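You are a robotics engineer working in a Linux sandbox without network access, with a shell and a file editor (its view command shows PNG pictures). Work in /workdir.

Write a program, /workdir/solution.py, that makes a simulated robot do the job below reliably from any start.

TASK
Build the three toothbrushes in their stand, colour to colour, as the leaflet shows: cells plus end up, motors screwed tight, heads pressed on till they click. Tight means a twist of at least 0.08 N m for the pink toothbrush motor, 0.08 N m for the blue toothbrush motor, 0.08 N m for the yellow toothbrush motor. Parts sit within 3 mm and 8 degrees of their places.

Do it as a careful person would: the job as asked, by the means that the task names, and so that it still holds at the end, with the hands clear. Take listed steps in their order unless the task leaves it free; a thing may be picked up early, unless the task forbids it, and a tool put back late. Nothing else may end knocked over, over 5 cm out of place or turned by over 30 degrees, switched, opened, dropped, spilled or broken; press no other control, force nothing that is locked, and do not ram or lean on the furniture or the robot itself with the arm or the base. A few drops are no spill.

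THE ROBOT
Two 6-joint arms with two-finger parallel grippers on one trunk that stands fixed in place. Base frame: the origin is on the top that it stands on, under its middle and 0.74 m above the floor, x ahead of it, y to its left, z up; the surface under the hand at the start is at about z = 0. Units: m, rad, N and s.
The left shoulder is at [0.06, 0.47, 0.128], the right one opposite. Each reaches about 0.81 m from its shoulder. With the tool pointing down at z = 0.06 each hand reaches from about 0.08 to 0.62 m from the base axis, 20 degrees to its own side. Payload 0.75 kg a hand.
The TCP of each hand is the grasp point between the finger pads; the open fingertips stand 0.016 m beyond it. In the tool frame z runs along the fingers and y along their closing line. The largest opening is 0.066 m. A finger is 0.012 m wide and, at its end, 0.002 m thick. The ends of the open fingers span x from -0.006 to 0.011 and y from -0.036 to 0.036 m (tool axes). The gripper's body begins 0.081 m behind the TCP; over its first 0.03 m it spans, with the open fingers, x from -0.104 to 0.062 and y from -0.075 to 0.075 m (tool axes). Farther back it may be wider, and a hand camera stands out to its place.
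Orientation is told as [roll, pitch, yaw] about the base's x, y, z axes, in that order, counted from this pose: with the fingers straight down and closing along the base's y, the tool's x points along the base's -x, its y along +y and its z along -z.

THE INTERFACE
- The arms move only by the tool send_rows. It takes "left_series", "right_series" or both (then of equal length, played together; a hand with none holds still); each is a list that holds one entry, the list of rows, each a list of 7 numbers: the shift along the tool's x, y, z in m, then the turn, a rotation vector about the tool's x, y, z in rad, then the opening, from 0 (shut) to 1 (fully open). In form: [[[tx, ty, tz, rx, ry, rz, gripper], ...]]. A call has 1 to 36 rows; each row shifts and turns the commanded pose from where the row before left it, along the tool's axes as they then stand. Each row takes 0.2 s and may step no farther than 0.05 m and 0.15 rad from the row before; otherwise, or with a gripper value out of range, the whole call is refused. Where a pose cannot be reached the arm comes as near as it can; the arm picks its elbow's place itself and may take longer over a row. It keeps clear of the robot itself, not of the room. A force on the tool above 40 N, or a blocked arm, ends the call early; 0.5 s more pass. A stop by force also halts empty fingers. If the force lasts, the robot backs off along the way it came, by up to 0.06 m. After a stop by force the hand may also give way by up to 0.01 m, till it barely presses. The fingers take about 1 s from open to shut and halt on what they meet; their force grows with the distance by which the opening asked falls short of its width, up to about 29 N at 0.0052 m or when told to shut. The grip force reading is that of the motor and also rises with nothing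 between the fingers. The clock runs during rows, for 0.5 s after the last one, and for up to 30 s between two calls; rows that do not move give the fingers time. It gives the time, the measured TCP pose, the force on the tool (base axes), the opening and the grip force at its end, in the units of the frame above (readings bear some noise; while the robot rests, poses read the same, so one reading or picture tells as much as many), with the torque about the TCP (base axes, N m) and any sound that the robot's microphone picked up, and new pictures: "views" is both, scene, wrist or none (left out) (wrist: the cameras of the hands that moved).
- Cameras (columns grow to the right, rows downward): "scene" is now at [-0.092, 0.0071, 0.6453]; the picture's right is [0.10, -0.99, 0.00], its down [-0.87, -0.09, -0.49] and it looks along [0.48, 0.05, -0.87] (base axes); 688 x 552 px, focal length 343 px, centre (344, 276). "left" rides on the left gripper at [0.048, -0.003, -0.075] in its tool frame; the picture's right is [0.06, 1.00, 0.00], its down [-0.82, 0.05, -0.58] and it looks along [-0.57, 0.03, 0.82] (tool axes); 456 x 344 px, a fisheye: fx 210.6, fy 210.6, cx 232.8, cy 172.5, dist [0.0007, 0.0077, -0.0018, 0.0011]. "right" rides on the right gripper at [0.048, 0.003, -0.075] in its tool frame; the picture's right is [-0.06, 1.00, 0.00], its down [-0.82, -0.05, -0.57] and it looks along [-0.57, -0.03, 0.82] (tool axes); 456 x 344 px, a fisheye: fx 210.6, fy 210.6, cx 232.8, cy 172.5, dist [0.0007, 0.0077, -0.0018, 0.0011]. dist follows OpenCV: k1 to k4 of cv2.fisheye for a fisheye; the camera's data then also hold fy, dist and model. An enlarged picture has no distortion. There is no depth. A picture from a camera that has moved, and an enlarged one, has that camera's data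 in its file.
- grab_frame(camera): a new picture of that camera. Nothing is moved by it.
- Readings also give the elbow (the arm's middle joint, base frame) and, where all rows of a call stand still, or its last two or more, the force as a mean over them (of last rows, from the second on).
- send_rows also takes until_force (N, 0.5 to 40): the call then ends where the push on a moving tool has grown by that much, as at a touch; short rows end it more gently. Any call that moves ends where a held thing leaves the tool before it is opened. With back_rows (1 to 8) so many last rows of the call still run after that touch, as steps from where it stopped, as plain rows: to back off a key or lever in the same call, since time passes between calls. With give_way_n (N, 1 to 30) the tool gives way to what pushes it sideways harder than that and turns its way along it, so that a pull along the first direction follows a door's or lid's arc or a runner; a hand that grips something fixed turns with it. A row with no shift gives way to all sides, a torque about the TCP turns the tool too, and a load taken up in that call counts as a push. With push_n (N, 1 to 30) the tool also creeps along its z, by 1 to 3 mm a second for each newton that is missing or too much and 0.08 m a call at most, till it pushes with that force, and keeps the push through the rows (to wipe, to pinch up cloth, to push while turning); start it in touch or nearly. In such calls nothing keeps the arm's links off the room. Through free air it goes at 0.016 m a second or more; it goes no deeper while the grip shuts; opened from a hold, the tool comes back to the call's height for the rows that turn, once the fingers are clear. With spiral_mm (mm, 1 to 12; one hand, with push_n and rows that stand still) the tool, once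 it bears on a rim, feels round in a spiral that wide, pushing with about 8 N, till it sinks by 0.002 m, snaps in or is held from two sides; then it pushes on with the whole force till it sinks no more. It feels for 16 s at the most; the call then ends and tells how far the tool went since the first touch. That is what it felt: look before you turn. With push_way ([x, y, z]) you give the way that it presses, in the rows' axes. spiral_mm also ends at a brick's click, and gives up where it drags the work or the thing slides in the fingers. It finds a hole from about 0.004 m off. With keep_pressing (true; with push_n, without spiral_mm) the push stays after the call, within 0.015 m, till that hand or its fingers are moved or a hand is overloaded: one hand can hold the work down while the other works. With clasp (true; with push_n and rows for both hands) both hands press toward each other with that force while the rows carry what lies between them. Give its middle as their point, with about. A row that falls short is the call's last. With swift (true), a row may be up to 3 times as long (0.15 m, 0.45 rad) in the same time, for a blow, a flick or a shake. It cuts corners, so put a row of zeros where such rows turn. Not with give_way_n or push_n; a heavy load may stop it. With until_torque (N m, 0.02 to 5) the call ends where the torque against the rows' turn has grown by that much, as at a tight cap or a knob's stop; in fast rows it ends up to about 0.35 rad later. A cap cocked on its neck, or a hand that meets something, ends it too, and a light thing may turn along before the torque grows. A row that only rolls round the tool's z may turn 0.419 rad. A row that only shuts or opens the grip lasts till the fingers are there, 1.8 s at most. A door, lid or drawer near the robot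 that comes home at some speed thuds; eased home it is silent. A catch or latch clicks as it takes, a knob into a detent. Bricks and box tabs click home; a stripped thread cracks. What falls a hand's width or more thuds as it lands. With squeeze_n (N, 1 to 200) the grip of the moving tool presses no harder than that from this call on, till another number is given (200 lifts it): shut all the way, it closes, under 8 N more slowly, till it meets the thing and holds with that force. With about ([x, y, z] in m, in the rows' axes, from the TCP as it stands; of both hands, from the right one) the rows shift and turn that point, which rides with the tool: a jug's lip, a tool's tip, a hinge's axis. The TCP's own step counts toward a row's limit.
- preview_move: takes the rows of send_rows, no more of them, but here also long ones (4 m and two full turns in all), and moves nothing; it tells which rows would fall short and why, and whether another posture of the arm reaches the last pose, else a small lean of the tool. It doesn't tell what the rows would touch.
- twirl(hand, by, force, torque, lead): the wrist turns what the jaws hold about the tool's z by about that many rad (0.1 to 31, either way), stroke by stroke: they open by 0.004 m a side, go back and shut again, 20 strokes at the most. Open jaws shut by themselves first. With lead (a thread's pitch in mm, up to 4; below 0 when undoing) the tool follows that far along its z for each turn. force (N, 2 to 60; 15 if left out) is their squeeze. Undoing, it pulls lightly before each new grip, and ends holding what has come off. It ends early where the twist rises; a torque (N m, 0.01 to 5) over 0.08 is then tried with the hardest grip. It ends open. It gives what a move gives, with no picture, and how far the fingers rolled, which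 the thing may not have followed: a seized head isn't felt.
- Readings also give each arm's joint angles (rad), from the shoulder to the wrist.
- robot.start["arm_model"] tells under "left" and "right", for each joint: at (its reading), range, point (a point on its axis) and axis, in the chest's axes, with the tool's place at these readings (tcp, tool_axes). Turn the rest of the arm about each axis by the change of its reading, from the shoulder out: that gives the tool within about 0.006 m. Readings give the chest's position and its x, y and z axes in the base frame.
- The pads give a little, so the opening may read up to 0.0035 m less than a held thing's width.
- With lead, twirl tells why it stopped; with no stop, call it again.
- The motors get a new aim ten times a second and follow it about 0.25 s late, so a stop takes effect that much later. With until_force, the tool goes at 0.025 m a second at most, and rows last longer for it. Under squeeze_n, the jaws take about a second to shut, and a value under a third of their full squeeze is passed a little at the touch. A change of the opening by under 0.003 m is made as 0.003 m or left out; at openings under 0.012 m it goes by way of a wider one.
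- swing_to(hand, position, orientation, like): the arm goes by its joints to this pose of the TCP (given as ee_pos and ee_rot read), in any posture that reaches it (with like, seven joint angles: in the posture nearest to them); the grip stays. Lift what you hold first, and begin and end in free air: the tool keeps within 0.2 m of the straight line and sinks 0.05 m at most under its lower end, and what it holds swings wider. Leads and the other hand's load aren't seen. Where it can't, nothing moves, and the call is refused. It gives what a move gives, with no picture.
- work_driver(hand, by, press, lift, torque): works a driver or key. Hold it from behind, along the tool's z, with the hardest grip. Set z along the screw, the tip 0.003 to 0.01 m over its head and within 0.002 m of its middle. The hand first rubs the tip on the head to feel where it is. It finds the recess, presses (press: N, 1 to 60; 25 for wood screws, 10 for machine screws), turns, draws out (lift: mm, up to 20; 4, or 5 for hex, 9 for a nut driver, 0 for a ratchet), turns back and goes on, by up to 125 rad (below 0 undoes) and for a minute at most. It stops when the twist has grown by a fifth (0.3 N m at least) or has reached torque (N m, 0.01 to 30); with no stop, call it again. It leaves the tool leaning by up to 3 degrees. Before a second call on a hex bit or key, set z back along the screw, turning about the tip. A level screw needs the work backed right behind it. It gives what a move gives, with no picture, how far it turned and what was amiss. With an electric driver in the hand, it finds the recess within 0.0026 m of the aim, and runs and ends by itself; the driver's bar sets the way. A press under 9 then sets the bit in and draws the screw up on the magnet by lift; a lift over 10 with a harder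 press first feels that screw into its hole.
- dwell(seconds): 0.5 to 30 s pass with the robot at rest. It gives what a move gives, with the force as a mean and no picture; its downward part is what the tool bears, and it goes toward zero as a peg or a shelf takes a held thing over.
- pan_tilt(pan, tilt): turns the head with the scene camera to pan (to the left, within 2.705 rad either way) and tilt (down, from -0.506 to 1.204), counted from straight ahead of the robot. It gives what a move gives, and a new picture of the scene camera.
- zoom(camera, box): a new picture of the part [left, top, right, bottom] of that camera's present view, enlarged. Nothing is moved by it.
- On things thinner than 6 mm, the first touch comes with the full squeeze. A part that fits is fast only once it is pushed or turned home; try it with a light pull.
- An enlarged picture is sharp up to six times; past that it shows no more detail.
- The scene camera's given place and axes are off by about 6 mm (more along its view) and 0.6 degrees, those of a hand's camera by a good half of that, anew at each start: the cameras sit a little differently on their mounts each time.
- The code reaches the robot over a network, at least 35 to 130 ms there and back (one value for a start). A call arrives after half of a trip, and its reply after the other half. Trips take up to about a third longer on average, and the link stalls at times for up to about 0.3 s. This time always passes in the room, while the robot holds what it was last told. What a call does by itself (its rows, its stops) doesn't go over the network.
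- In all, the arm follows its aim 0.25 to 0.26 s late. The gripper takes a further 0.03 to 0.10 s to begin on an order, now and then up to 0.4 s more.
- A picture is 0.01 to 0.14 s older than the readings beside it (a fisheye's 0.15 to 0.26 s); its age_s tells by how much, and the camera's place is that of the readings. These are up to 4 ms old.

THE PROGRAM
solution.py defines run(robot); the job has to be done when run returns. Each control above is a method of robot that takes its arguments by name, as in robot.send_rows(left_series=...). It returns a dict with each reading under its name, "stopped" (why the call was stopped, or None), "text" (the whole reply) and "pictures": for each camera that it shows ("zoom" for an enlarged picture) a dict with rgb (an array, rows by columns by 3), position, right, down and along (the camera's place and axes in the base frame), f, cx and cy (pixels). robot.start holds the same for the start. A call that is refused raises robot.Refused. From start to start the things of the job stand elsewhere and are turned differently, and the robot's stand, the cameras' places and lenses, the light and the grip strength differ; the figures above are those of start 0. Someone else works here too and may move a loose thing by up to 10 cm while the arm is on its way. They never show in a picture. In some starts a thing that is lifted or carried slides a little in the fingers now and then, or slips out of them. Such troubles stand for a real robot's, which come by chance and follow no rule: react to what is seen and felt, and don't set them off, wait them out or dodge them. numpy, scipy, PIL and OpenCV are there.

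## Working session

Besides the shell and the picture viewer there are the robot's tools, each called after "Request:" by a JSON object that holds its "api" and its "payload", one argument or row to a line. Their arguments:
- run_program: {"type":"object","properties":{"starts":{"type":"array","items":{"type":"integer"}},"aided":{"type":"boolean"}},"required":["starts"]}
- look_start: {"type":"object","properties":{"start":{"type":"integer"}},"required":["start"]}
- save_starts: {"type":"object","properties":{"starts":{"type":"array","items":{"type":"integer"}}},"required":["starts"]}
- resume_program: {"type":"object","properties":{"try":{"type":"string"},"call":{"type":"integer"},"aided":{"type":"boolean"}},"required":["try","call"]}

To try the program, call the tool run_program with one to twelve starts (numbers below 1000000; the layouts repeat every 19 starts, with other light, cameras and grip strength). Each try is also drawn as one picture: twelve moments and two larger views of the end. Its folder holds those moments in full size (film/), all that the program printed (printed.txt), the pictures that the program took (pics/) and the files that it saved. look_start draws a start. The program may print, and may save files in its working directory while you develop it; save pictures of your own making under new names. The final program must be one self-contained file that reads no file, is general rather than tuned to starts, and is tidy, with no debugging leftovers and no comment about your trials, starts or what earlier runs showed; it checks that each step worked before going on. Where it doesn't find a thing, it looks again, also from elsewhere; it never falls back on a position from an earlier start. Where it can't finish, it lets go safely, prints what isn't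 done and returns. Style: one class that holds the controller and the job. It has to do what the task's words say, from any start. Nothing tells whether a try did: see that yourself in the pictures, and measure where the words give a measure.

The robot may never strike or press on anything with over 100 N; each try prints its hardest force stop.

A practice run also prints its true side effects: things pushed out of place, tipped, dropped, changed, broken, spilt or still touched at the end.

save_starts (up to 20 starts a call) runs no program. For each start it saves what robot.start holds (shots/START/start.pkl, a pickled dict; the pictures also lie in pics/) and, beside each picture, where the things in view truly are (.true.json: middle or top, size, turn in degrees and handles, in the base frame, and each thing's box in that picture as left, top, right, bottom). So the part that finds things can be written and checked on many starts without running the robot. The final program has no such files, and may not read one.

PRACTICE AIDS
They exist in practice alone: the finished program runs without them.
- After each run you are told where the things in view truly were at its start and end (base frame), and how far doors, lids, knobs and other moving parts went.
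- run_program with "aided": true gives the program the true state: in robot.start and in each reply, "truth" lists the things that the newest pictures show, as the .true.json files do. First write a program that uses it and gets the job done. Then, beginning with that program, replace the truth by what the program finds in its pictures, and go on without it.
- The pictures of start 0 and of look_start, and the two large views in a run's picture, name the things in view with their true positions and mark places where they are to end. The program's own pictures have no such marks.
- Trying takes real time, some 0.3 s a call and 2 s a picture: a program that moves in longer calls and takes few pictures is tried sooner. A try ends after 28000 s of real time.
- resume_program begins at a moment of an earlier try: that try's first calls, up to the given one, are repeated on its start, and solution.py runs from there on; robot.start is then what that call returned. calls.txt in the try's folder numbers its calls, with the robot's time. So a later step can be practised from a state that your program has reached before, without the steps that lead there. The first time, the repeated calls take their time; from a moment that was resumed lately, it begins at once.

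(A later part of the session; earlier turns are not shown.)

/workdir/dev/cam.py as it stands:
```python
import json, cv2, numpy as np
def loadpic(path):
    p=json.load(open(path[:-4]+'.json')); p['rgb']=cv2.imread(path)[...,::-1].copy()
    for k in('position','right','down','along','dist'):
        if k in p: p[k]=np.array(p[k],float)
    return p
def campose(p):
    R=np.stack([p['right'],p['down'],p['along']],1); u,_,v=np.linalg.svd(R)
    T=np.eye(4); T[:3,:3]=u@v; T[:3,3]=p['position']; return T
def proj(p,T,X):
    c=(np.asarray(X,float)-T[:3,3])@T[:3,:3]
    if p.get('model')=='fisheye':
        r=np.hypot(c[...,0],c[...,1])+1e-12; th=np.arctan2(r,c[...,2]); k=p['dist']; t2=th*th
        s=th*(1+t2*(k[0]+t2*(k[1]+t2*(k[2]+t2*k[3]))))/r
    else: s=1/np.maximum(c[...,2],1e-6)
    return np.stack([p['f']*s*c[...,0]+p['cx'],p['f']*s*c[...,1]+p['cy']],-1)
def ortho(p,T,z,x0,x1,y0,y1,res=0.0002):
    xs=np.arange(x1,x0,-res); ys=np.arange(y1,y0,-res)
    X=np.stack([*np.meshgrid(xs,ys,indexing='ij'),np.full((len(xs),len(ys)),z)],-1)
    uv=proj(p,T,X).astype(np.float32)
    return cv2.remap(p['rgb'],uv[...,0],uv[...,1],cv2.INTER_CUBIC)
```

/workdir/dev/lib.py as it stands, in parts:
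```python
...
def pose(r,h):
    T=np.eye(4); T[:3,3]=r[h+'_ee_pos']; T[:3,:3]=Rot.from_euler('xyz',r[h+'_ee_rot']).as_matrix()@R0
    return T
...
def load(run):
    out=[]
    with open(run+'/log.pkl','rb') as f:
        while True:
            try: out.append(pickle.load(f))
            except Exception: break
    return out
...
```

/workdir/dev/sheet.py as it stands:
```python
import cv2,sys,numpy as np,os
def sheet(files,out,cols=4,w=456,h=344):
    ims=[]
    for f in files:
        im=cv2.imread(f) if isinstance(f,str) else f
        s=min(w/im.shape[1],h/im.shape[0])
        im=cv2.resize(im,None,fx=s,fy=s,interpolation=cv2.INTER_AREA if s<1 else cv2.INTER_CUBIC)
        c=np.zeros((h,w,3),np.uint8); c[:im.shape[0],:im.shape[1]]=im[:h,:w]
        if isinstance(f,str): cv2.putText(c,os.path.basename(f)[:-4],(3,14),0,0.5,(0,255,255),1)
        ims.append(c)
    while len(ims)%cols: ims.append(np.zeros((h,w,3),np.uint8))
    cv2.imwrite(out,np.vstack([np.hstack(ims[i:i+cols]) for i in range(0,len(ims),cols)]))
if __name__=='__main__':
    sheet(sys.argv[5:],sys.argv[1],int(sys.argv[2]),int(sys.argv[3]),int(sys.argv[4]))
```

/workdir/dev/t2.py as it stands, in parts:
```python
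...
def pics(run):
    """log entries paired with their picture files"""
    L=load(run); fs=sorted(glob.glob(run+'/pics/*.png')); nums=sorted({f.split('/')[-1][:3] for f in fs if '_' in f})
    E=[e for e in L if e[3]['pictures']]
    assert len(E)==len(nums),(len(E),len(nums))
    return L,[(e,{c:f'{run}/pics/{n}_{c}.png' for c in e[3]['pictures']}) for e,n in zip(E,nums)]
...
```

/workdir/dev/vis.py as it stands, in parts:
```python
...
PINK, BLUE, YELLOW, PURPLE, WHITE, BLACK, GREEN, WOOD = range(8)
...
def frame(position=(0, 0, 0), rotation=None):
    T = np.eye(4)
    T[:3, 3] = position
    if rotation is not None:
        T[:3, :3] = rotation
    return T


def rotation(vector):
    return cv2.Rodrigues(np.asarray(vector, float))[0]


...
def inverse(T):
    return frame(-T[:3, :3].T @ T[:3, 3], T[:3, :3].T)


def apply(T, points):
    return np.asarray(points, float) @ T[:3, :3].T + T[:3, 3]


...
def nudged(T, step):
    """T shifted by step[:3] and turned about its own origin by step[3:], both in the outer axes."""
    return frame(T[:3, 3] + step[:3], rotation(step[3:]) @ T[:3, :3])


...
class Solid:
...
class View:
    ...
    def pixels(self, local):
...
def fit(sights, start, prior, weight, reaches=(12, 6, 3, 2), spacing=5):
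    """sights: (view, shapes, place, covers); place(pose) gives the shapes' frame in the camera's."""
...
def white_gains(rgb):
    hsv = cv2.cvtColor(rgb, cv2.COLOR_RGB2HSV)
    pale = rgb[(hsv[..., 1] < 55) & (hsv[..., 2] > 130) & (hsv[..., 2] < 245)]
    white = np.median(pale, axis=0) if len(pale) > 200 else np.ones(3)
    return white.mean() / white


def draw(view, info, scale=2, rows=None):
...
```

View /workdir/v/a.png

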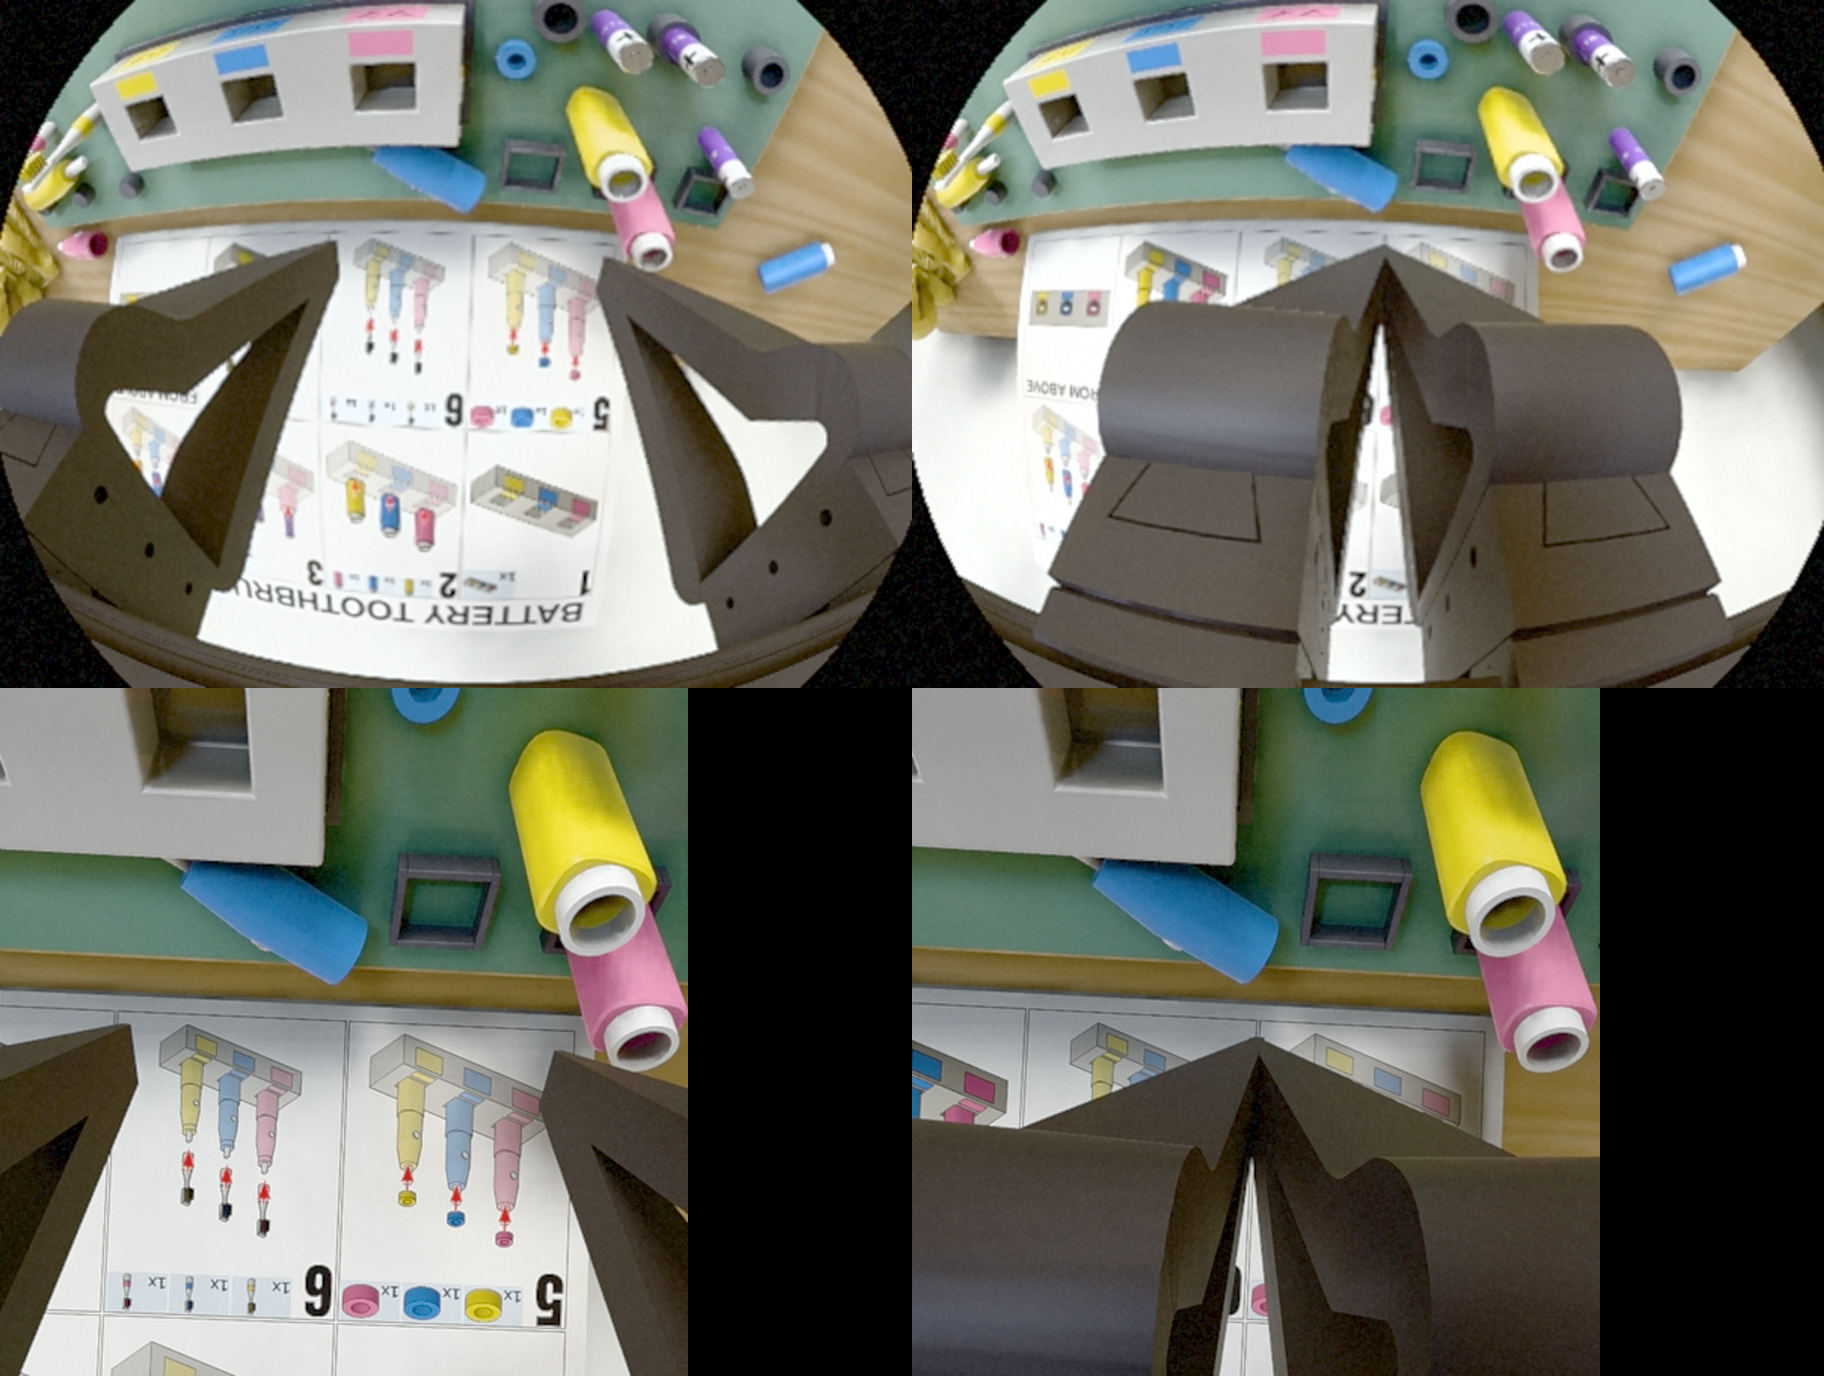

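```bash
cd /workdir; cat > dev/t6.py <<'E'
import sys; sys.path.insert(0,'/workdir/dev')
from vis import *
from cam import loadpic
from t2 import pics
from lib import pose
from sheet import sheet
import glob,pickle
from scipy.optimize import least_squares
np.set_printoptions(precision=2,suppress=True,linewidth=220)
# finger: straight edges given by corner points, y counted from half the opening
def finger(g,half,side):
    P=np.array([[g[0],g[1],0.016],[g[0],g[2],0.016],[-0.006,g[1],0.016],[-0.006,g[2],0.016],
                [g[3],g[4],-0.014],[g[3],g[5],-0.014],[g[6],g[4],-0.014],[g[6],g[5],-0.014]])
    P[:,1]=side*(P[:,1]+half); return P
def model(g,half):
    out=[]
    for s in (1,-1):
        f=Solid(finger(g,half,s),BLACK); keep=f.ends[:,:,2].max(1)>0; f.ends=f.ends[keep]; f.faces=f.faces[keep]; out.append(f)
    return out
g=np.array([0.006,0,0.002,0.014,0.0005,0.012,-0.006])
S=[]
for run in sorted(glob.glob('runs/007_*')):
    L,P=pics(run)
    for h in ('left','right'):
        gains=white_gains(loadpic(P[0][1][h])['rgb']); vs=[]
        for e,f in P:
            if e[1]=='zoom' and e[2]['camera']==h and len(vs)<3:
                r=L[e[0]-1][3]; v=View(loadpic(f['zoom']),gains); vs.append((v,r[h+'_opening']/2))
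        r=L[0][3]; X0=inverse(pose(r,h))@View(loadpic(P[0][1][h]),gains).told
        S.append([run,h,vs,X0,X0.copy()])
print(S[0][3]*1000,S[1][3]*1000,[o*2 for v,o in S[0][2]])
for it,reach in enumerate((20,12,6,4,3)):
    F=[]
    for s in S:
        run,h,vs,X0,X=s
        X,info=fit([(v,model(g,o),inverse,lambda T:[]) for v,o in vs],X,X0,np.diag([1/0.004**2]*3+[1/0.0005**2]*3),(30,20) if it==0 else (reach,),4); s[4]=X
        F.append(info)
    def res(x,flat=True):
        out=[]
        for i,(s,info) in enumerate(zip(S,F)):
            X=nudged(s[4],np.r_[x[7+3*i:10+3*i],0,0,0])
            for (v,_,rows,px,n,q),(_,o) in zip(info['found'],s[2]):
                for k,sd in enumerate((1,-1)):
                    m=rows[:,8]==k; P0=finger(g,o,sd); P1=finger(g+x[:7],o,sd); p=rows[m,:3]
                    if 'W' not in info: info['W']={}
                    if (id(v),k) not in info['W']:
                        w=(0.016-p[:,2])/0.03; lo=P0[[2,0]][None]*(1-w[:,None,None])+P0[[6,4]][None]*w[:,None,None]
                        a=(p[:,0]-lo[:,0,0])/(lo[:,1,0]-lo[:,0,0]); yi=P0[0,1]*(1-w)+P0[4,1]*w; yo=P0[1,1]*(1-w)+P0[5,1]*w; b=(p[:,1]-yi)/(yo-yi)
                        info['W'][id(v),k]=np.stack([wz*wx*wy for wz in(1-w,w) for wx in(a,1-a) for wy in(1-b,b)],1)
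                    out.append(np.sum((v.pixels(apply(inverse(X),info['W'][id(v),k]@P1))-px[m])*n[m],1))
            out.append((X[:3,3]-s[3][:3,3])/0.003)
        return np.concatenate(out)
    r=least_squares(res,np.zeros(7+3*len(S)),loss='cauchy',f_scale=max(1,reach/4),x_scale=1e-3); g=g+r.x[:7]
    for i,s in enumerate(S): s[4]=nudged(s[4],np.r_[r.x[7+3*i:10+3*i],0,0,0])
    print(g*1000,1.48*np.median(abs(r.fun)))
for s in S: print(s[0],s[1],(s[4][:3,3]-s[3][:3,3])*1000,(s[4][:3,3]-s[3][:3,3])@s[3][:3,:3]*1000)
sheet([draw(v,F[0]) for v,o in S[0][2]],'v/a.png',3,600,600)
E
python3 dev/t6.py
```

```text
[[  59.11 -816.63 -574.13   47.57]
 [ 998.25   47.42   35.33   -2.78]
 [  -1.63 -575.21  818.    -75.51]
 [   0.      0.      0.   1000.  ]] [[ -61.61 -816.57 -573.95   48.31]
 [ 998.1   -51.59  -33.75    3.15]
 [  -2.05 -574.94  818.2   -74.62]
 [   0.      0.      0.   1000.  ]] [0.0659, 0.0402, 0.0199]
[  4.53  -0.04   1.6   10.36   2.36  15.69 -13.89] 0.57345162481142
[  4.04  -0.12   1.57   9.71   2.91  15.61 -16.68] 0.4637757951136095
[  4.01  -0.11   1.53   9.73   2.98  15.41 -16.94] 0.36895087657030035
[  4.    -0.11   1.52   9.73   2.99  15.38 -16.98] 0.36813950174596366
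[  3.98  -0.11   1.55   9.72   2.99  15.38 -16.98] 0.36984631290012293
runs/007_start0 left [-6.53 -1.13 -2.87] [-1.51  6.93  1.36]
runs/007_start0 right [-8.5  -2.29  0.68] [-1.77  6.67  5.51]
runs/007_start1 left [-0.95  3.55 -3.52] [ 3.49  2.97 -2.22]
runs/007_start1 right [-8.11 -1.12  1.2 ] [-0.63  5.99  5.67]
runs/007_start12 left [-2.68  1.06 -2.27] [ 0.9   3.54 -0.28]
runs/007_start12 right [-5.55 -1.    3.8 ] [-0.68  2.4   6.33]
runs/007_start15 left [-3.86  0.34 -0.79] [0.11 3.62 1.59]
runs/007_start15 right [-1.79  2.1   1.27] [2.21 0.63 1.99]
runs/007_start7 left [  2.88  -2.28 -10.45] [ -2.1    3.55 -10.28]
runs/007_start7 right [-4.08 -4.09 -2.52] [-3.83  4.99  0.42]
```

View /workdir/v/a.png

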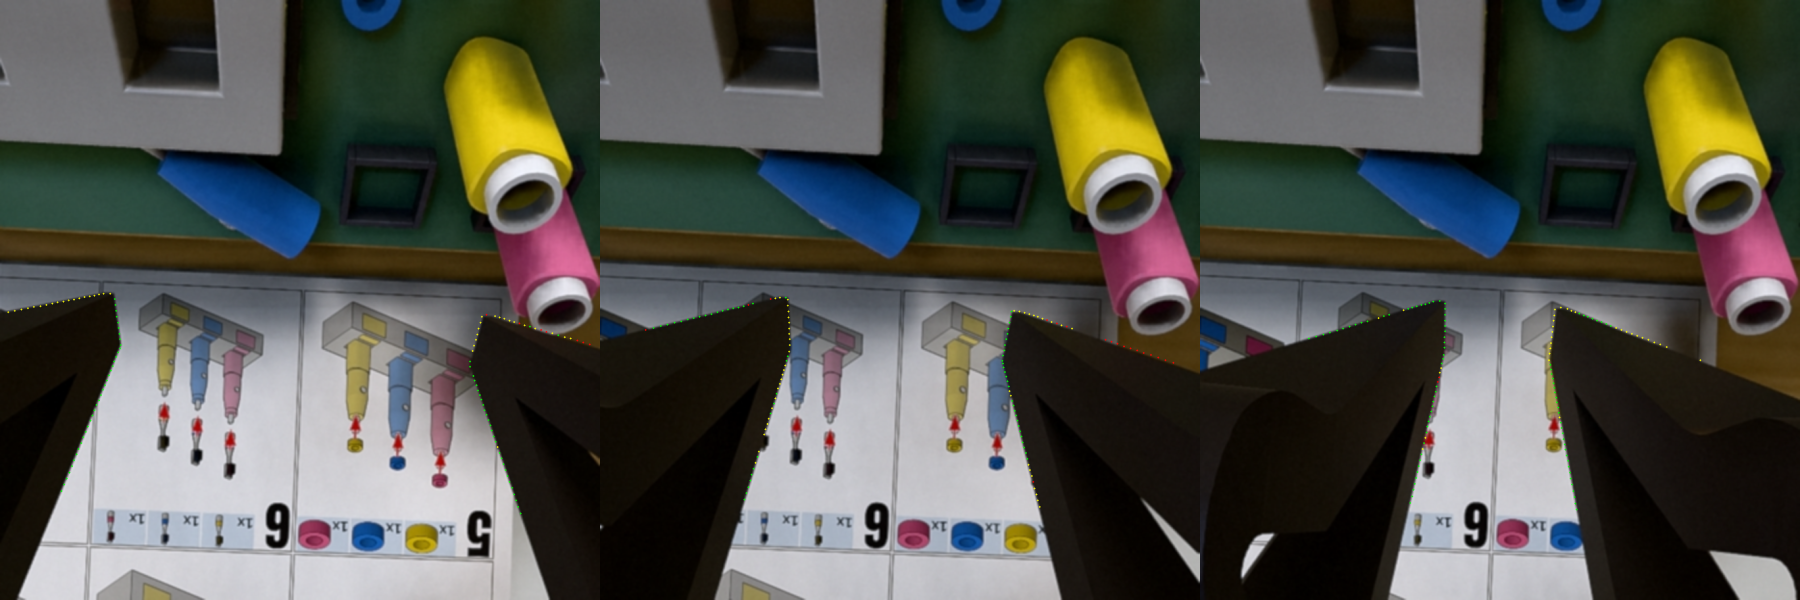

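```bash
cd /workdir
cat > dev/kin.py <<'E'
from vis import *
class Kin:
    def __init__(s,m,chest):
        J=[0,1,3,4,5,6]
        s.at=np.array(m['at'])[J]; s.lim=np.array(m['range'])[J]
        pt=np.array(m['point'])+chest
        s.shoulder=pt[1]; s.side=-np.sign(m['axis'][0][2])
        s.upper=np.linalg.norm(pt[3]-pt[1]); s.fore=np.linalg.norm(pt[5]-pt[3]); s.hand=np.linalg.norm(np.array(m['tcp'])+chest-pt[5])
        d=pt[3]-pt[1]; head=np.array([np.cos(s.at[0]),-s.side*np.sin(s.at[0]),0])
        s.lean=np.arctan2(d@head,d[2])-s.at[1]
    def fk(s,q):
        Rz=lambda a:rotation((0,0,a)); Ry=lambda a:rotation((0,a,0))
        A=Rz(-s.side*q[0]); e=s.shoulder+A@Ry(q[1]+s.lean)[:,2]*s.upper
        F=A@Ry(q[1]+q[2]); w=e+F[:,2]*s.fore
        P=F@Rz(-s.side*q[3]); H=P@Ry(q[4]); R=H@Rz(-s.side*q[5])
        ax=np.array([[0,0,-s.side],A[:,1],A[:,1],-s.side*F[:,2],P[:,1],-s.side*H[:,2]]); pt=np.array([s.shoulder,s.shoulder,e,w,w,w])
        return frame(w+R[:,2]*s.hand,R),ax,pt
    def ik(s,T):
        w=T[:3,3]-T[:3,2]*s.hand-s.shoulder; q0=-s.side*np.arctan2(w[1],w[0]); d=np.linalg.norm(w)
        a=np.arctan2(np.hypot(w[0],w[1]),w[2]); c=lambda x,y,z:np.arccos(np.clip((x*x+y*y-z*z)/(2*x*y),-1,1))
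        q1=a-c(s.upper,d,s.fore)-s.lean; q2=a+c(s.fore,d,s.upper)-q1
        M=(rotation((0,0,-s.side*q0))@rotation((0,q1+q2,0))).T@T[:3,:3]
        return np.array([q0,q1,q2,-s.side*np.arctan2(M[1,2],M[0,2]),np.arccos(M[2,2]),-s.side*np.arctan2(M[2,1],-M[2,0])])
E
cat > dev/t7.py <<'E'
import sys; sys.path.insert(0,'/workdir/dev')
from kin import *
from lib import load,pose
import glob
np.set_printoptions(precision=1,suppress=True,linewidth=220)
R=[]
for run in sorted(glob.glob('runs/007_*')):
    L=load(run); r=L[0][3]
    for h in ('left','right'):
        K=Kin(r['arm_model'][h],np.array([0,0,0.128])); C=pose(r,h); J=[0,1,3,4,5,6]
        if run.endswith('t0'): print(K.upper,K.fore,K.hand,K.lean,(K.ik(C)-np.array(r[h+'_joint angles'])[J])*1000)
        rec=[]
        for n,name,kw,d,t in L[1:]:
            if h+'_series' not in kw: continue
            qs=[K.ik(C)]
            for row in kw[h+'_series'][0]:
                C=C@frame(row[:3],rotation(row[3:6])); qs.append(K.ik(C))
            M=pose(d,h)
            if d['stopped']: C=M; continue
            if 'views' not in kw: continue
            qs=np.array(qs); dq=np.diff(qs,axis=0); mv=dq[np.abs(dq).sum(1)>1e-9]
            if not len(mv): continue
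            q=K.ik(M); _,ax,pt=K.fk(q); Jm=np.hstack([np.cross(ax,M[:3,3]-pt),ax])
            tau=Jm@np.r_[d.get(h+'_mean force',d[h+'_contact_force']),d[h+'_ft_torque']]
            rec.append(np.r_[qs[-1]-q,mv[-3:].sum(0),tau,q,q-np.array(d[h+'_joint angles'])[J]])
        rec=np.array(rec); R.append(rec); out=[]
        for j in range(6):
            p=rec[rec[:,6+j]>0.03,j]*1000; m=rec[rec[:,6+j]<-0.03,j]*1000
            out.append('%5.1f(%3.1f)/%5.1f(%3.1f)'%(np.median(p),p.std(),np.median(m),m.std()) if len(p) and len(m) else '-')
        print(run[9:],h[0],' '.join(out))
R=np.vstack(R)
for j in range(6):
    A=np.column_stack([R[:,j],np.ones(len(R))]); x=np.linalg.lstsq(A,R[:,12+j],rcond=None)[0]; print(j,'kp',x[0],'off %.3f res %.3f'%(x[1],(A@x-R[:,12+j]).std()),'ik-read sd %.2f'%(R[:,24+j].std()*1000))
np.save('v/fric.npy',R)
E
python3 dev/t7.py 2>&1 | grep -v Warn
```

```text
0.30586415285220986 0.300068575495669 0.19972253252950703 0.1958285139925954 [-0.1  0.4 -0.6 -0.8 -0.2  1.7]
start0 l  -0.2(1.4)/ -1.7(1.9)   6.9(2.1)/ -7.8(3.2)   3.9(3.7)/-10.4(3.1)  -5.3(5.4)/  2.3(4.5)   7.1(2.8)/ -1.9(3.5)  -0.7(3.8)/ -4.9(8.5)
0.30588215050898276 0.2999896998231773 0.1997238844004392 0.19589245749592643 [-0.3 -0.7  1.  -0.6 -1.1 -1.6]
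start0 r   1.5(1.8)/ -3.1(2.3)   9.6(2.2)/ -9.6(3.3)   3.0(1.9)/ -7.7(2.3)   4.5(2.2)/ -2.7(2.3)   5.5(1.6)/ -0.2(2.2)  -0.7(4.1)/ -5.0(2.8)
start1 l  -0.0(2.2)/ -9.5(3.2)   4.3(2.6)/ -7.3(3.6)   2.2(2.0)/ -8.5(1.6)  18.9(7.1)/  6.1(2.9)   3.0(3.6)/ -2.0(2.4)  -6.3(4.0)/-10.5(6.4)
start1 r  -1.9(1.9)/ -4.6(2.9)  14.9(1.6)/ -4.1(2.5)  -3.3(1.8)/-15.7(2.9)   6.7(1.7)/  5.6(7.8)   8.9(2.3)/  3.7(4.1)  -0.8(7.5)/ -4.9(3.9)
start12 l  -2.1(1.0)/ -5.3(4.0)  10.1(3.0)/ -5.2(4.6)  -0.7(3.3)/-12.6(7.3)  14.6(7.6)/  5.1(5.8)   6.9(4.0)/  3.1(5.7)  -2.1(4.4)/ -9.4(6.2)
start12 r   0.7(1.6)/ -2.9(1.8)   6.0(2.1)/ -8.8(4.7)   3.1(2.4)/-11.1(2.2)  12.7(3.3)/  4.8(2.9)   4.5(2.7)/ -3.3(2.6)   4.1(4.3)/ -2.4(3.5)
start15 l  -0.2(2.9)/ -5.3(1.5)   7.3(1.4)/ -7.0(4.2)   4.4(2.3)/ -7.9(2.4)   6.2(4.1)/  1.0(5.0)   5.4(3.7)/  1.1(3.8)   2.2(4.8)/ -3.3(3.9)
start15 r  -0.7(1.3)/ -0.6(2.2)   9.1(2.7)/ -7.3(6.7)   3.5(3.6)/ -9.7(4.4)  -6.3(5.1)/  2.3(1.9)   2.5(4.2)/ -2.7(3.7)  -0.0(2.7)/ -1.9(6.2)
start7 l  -1.7(2.8)/ -3.0(10.2)   6.2(2.3)/ -7.7(5.6)  -0.6(2.2)/-11.2(2.4)  10.8(9.4)/ 10.5(5.1)   4.4(2.7)/ -2.5(3.2)  -3.6(6.2)/ -8.1(15.4)
start7 r  -1.7(1.7)/ -5.1(2.5)  11.1(3.0)/ -3.2(4.3)   1.1(3.2)/-12.4(4.0)   8.9(4.7)/  6.3(8.1)   8.8(4.3)/ -1.4(3.0)  -3.2(9.2)/ -8.8(5.5)
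0 kp -5.060194150553759 off -0.025 res 0.125 ik-read sd 0.84
1 kp 0.4496146708588335 off 0.141 res 0.286 ik-read sd 0.78
2 kp -119.13984781275285 off -0.504 res 0.626 ik-read sd 0.91
3 kp -1.004929231610286 off 0.020 res 0.070 ik-read sd 1.40
4 kp 8.69652588998005 off -0.009 res 0.600 ik-read sd 1.05
5 kp -0.8244027441280656 off -0.007 res 0.025 ik-read sd 1.74
```

```bash
cd /workdir; cat > dev/t8.py <<'E'
import sys; sys.path.insert(0,'/workdir/dev')
from kin import *
from lib import load,pose
import glob
from scipy.optimize import least_squares
np.set_printoptions(precision=1,suppress=True,linewidth=220)
for run in sorted(glob.glob('runs/007_*'))[:3]:
    L=load(run); r=L[0][3]
    for h in ('left','right'):
        K=Kin(r['arm_model'][h],np.array([0,0,0.128])); C0=pose(r,h); C=C0; J=[0,1,3,4,5,6]
        seq=[]; obs=[]
        for n,name,kw,d,t in L[1:]:
            if h+'_series' not in kw: continue
            if d['stopped']: break
            for row in kw[h+'_series'][0]:
                for k in range(2):
                    seq.append(C@frame(np.array(row[:3])*(k+1)/2,rotation(np.array(row[3:6])*(k+1)/2)))
                C=seq[-1]
            if 'views' in kw:
                M=pose(d,h); q=K.ik(M); _,ax,pt=K.fk(q); Jm=np.hstack([np.cross(ax,M[:3,3]-pt),ax])
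                obs.append((len(seq)-1,q,Jm@np.r_[d.get(h+'_mean force',d[h+'_contact_force']),d[h+'_ft_torque']]))
        idx=[o[0] for o in obs]; Q=np.array([o[1] for o in obs]); tau=np.array([o[2] for o in obs])
        def sim(x):
            Dl=nudged(C0,x[:6])@inverse(C0); qs=np.array([K.ik(Dl@T) for T in seq]); q=qs[0].copy(); out=[]
            for c in qs:
                q=np.clip(q,c-abs(x[6:12]),c+abs(x[6:12])); out.append(q)
            return qs[idx],np.array(out)[idx]-x[12:18]
        r_=least_squares(lambda x:np.r_[(sim(x)[1]-Q).ravel()/0.002,x[12:]/0.003],np.r_[np.zeros(6),[0.002,0.007,0.006,0.003,0.003,0.002],np.zeros(6)],x_scale=1e-3,max_nfev=8)
        c,p=sim(r_.x); print(run[9:],h,'D',r_.x[:6]*1000,'f',r_.x[6:12]*1000,'b',r_.x[12:]*1000,'res',(p-Q).std(0)*1000)
        if run.endswith('t0') and h=='left':
            for a,b,t in zip(c-Q,c-p,tau): print(a*1000,b*1000,t*10)
E
python3 dev/t8.py 2>&1 | grep -v Warn
```

```text
start0 left D [  0.8  -0.6   3.7  -4.5 -14.6  -2. ] f [1.6 8.  7.  1.1 2.9 1.6] b [-0.  -3.  -8.3 -8.5 -0.9 -0.5] res [1.3 3.4 2.9 3.1 3.2 3.6]
[  0.4   3.4 -13.5  -8.5  -4.4  -8.1] [  1.6   5.1 -15.3  -9.6  -3.8  -2. ] [-0.6  2.6 11.9 -0.1  6.7  0. ]
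[ -1.  -21.3   4.2  -8.   -9.4   0.4] [  1.6 -11.   -1.3  -9.6  -3.8   1.1] [  0.2  -1.  -15.2   0.5  -8.7   0.1]
[ -2.3   1.9 -12.5  -7.3  -1.1  -3.1] [ -1.6   5.1 -15.3  -9.1   2.1  -2. ] [-0.9  3.6 14.8  0.3  7.6  0.5]
[-2.1  1.4  4.1 -7.4 -9.7 -1.9] [-1.6  5.1 -1.3 -9.1 -3.8 -1.9] [-0.4 -5.1 -6.6 -0.2 -0.7  0.2]
[ -3.  -12.7 -15.3  -6.1   0.8  -2.1] [ -1.  -11.  -15.3  -9.1   2.1  -1.9] [1.2 7.4 8.2 0.6 0.7 0. ]
[ -1.6 -11.9 -13.4  -7.2   0.5  -3.4] [ -1.  -11.  -15.3  -9.1   2.1  -2. ] [-0.7  6.4  0.7 -0.6 -3.1  0.3]
[ -1.7 -10.4 -13.3  -6.2  -1.4  -0.7] [ -1.  -11.  -15.3  -9.1   2.1   1.1] [-0.5  3.5 -1.1 -0.8 -2.2 -0.2]
[ 0.8 -9.9 -1.6 -9.3  6.1 -7.1] [  1.6 -11.   -1.3  -9.6   2.1  -2. ] [  0.7  -0.5 -13.6  -0.4  -9.5  -0. ]
[ -1.8 -14.8   3.9  -5.8  -7.7  -3.1] [ -1.6 -11.   -1.3  -7.4  -3.8  -2. ] [  0.    0.8 -11.8   0.2  -6.7   0.1]
[  1.4   4.6 -14.2  -7.2  -0.7   1. ] [  1.6   5.1 -15.3  -7.4   2.1   1.1] [ 0.1  3.6 12.9  0.7  4.8 -0.1]
[-1.8 -0.5 -5.4 -2.9  1.2 -3.8] [-1.6  1.6 -1.3 -7.4  2.1 -2. ] [-0.5 -2.6 -8.8  0.7 -5.4 -0.4]
[  0.7   4.7 -14.4 -10.    4.   -3.6] [  1.6   5.1 -15.3  -9.6   2.1   1.1] [-0.4  3.3 12.1  0.3  6.2  0. ]
[  0.1 -12.7   1.1  -9.3  -7.1  -0.1] [  1.6 -11.   -1.3  -9.6  -3.8   1.1] [-1.7  3.4 -8.6 -0.1 -3.9 -0. ]
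[  0.1  -9.8 -11.4 -12.1   3.1   3.5] [ -1.6 -11.  -11.7  -7.4   2.1  -2. ] [-1.1  3.6 -3.2  0.  -3.7 -0.2]
[ -0.8  10.  -20.9  -1.2   0.5  -8.1] [  1.6   5.1 -15.3  -9.6  -3.8   1.1] [-0.2  1.1 10.4 -1.1  4.9  0.2]
[  3.6   7.  -15.8  -9.6   4.3  -1. ] [  1.6   5.1 -15.3  -9.6   2.1  -2. ] [-1.7  3.  13.6 -0.5  7.   0.1]
[-1.8 -3.7 -3.7 -8.2 -4.1  2.2] [ -1.6 -11.   -1.3  -7.4  -3.8  -2. ] [ -1.2  -1.1 -11.    1.4  -5.2  -0.4]
[  2.3   7.2 -19.  -11.9   9.   -2. ] [  1.6   5.1 -15.3  -9.6   2.1  -2. ] [ 0.3  3.3 13.6  0.6  6.5  0.1]
[  0.5 -10.8  -0.2  -9.2  -1.3   3. ] [ -1.6 -11.   -1.3  -7.4   0.1   1.1] [  1.6  -0.4 -12.9   0.9  -7.8  -0.3]
[ 0.   6.5 -1.  -8.1 -1.7  3.7] [-1.6  5.1 -1.3 -7.4  2.1 -2. ] [-0.5 -4.6 -7.1  1.3 -2.1 -0.3]
[  1.3  -5.  -16.6 -12.7   0.9   0.6] [  1.6 -11.  -15.3  -9.6   2.1   1.1] [-1.3  6.4  7.5 -1.7 -0.7  0.2]
[  3.4   5.9 -16.9  -8.6   3.5   1.3] [  1.6   1.4 -15.3  -9.6   2.1   1.1] [-0.3  1.5  8.4 -0.1  2.4 -0.1]
[  3.2   3.4 -14.4  -8.    2.3   5.9] [  1.6   5.1 -15.3  -9.6   2.1   1.1] [ 0.1  3.6 13.3 -0.1  6.6 -0.1]
[  2.6 -10.1  -3.4 -14.5   0.1   7. ] [ 1.6 -8.8 -1.3 -9.6 -3.4  1.1] [  2.4  -0.3 -13.1  -1.6  -8.3  -0.1]
[  2.7  -9.8  -3.8 -14.5   0.2   7.1] [ 1.6 -8.8 -1.3 -9.6 -3.4  1.1] [  2.4   1.3 -11.4  -0.6  -7.7   0.2]
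[  2.1  -8.7  -4.8 -13.5   0.2   2.6] [ 1.6 -8.8 -1.3 -9.6 -3.4  1.1] [ 1.   0.7 -7.4 -0.5 -5.5  0.4]
[  1.8  -8.7  -4.4 -13.4  -1.    0.7] [ 1.6 -8.8 -1.3 -9.6 -3.4  1.1] [ 0.7  2.1 -5.9 -0.5 -5.1  0.3]
[  2.   -7.6  -5.2 -13.7  -0.2  -0.7] [ 1.6 -8.8 -1.3 -9.6 -3.4  1.1] [ 1.5  1.9 -5.5 -0.4 -5.1 -0.2]
start0 right D [-0.3 -1.2  0.6  5.  -0.2 -5.8] f [1.3 9.3 5.3 2.2 3.1 2.2] b [-0.  -4.5  2.3  3.  -3.3  3.5] res [1.8 2.9 2.5 2.4 2.4 3.2]
start1 left D [-1.1  1.8  0.4  0.9 -8.9  3.2] f [3.  5.8 4.2 3.3 1.4 2. ] b [-0.  -7.2  5.7  2.4 -5.8  1.2] res [2.8 3.1 2.4 3.3 3.2 5.2]
start1 right D [-0.8 -1.4  2.3  8.  -6.7 -1.2] f [ 1.6 10.3  5.2  2.   2.7  2.2] b [-0.  -5.5  0.2  2.3 -3.9  1.4] res [2.2 3.4 3.2 3.2 3.2 4.2]
start12 left D [-0.2 -0.6 -2.5  6.  -6.   0.9] f [1.5 6.8 5.9 3.2 2.7 3. ] b [ 0.   9.2 -3.9  1.6 -2.1  0.4] res [2.3 3.6 3.2 4.5 3.1 5.3]
start12 right D [-0.6 -1.5  2.8  1.9 -9.  -0.6] f [2.3 8.6 6.  2.7 1.5 3.3] b [ 0.  -8.9 -0.8 -0.4  1.3  3.8] res [1.4 2.5 2.8 2.6 3.4 3.4]
```

```bash
cd /workdir; ls; ls dev runs; wc -l dev/*.py; cat solution.py
```

```text
dev
mont.py
pics
runs
shots
solution.py
start0
v
dev:
__pycache__
cam.py
kin.py
lib.py
sheet.py
t1.py
t2.py
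t3.py
t4.py
t5.py
t6.py
t7.py
t8.py
vis.py

runs:
002_start15
003_start0
004_start0
005_start0
006_start0
006_start15
006_start2
007_start0
007_start1
007_start12
007_start15
007_start7
   21 dev/cam.py
   23 dev/kin.py
   52 dev/lib.py
   14 dev/sheet.py
   23 dev/t1.py
   34 dev/t2.py
   42 dev/t3.py
   39 dev/t4.py
   13 dev/t5.py
   57 dev/t6.py
   34 dev/t7.py
   31 dev/t8.py
  292 dev/vis.py
  675 total
import sys; sys.path.insert(0,'/workdir/dev')
from lib import *
def run(robot):
    b=Bot(robot); t0=time.time()
    hd=[t for t in robot.start['truth'] if 'pink bristled' in t['name']][0]['centre']
    x0,y0=hd[0]+0.002,hd[1]+0.191
    b.move(left=mk([x0-0.02,0.3,0.22]),right=mk([x0-0.02,-0.25,0.22]))
    rng=np.random.default_rng(int(x0*1000+y0*7000+1000))
    def go(h,T,still=3):
        n=b.rows(h,T); rows=b.rows(h,T,n)+[[0,0,0,0,0,0,b.grip[h]]]*still
        r=b.last=b.r.send_rows(**{h+'_series':[rows]},views='wrist')
        if r['stopped']: print(h,r['stopped'])
    for h,sg in (('left',1),('right',-1)):
        A=mk([x0-0.02,y0+sg*0.09,0.15],-45*sg)
        go(h,A,2); b.r.grab_frame(camera=h); b.r.dwell(seconds=1); b.r.grab_frame(camera=h)
        for d in ([0.02,0,0,0],[-0.02,0,0,0],[0,0,0.02,0],[0,0,-0.02,0],[0,0,0,20],[0,0,0,-20]):
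            b.move(**{h:mk(A[:3,3]+d[:3],-45*sg+d[3])}); go(h,A)
        for i in range(16):
            tilt=rng.choice([0,0,-25,-45,20]); yaw=rng.uniform(-130,10) if tilt==0 else rng.uniform(-110,-60)
            go(h,mk([x0+rng.uniform(-0.06,0.0),y0+sg*rng.uniform(0.03 if tilt<=0 else 0.12,0.24),rng.uniform(0.13,0.2)],sg*yaw,tilt))
        T=mk([x0+0.0,y0+sg*0.1,0.17],0,-25)
        go(h,T)
        for g in (1,0.6,0.3,0):
            b.grip[h]=g; go(h,T,5); b.r.zoom(camera=h,box=[140,60,330,200])
        b.grip[h]=1
        b.move(**{h:mk([0.2,sg*0.33,0.25])})
    print('T1',time.time()-t0,b.last['t'])
```

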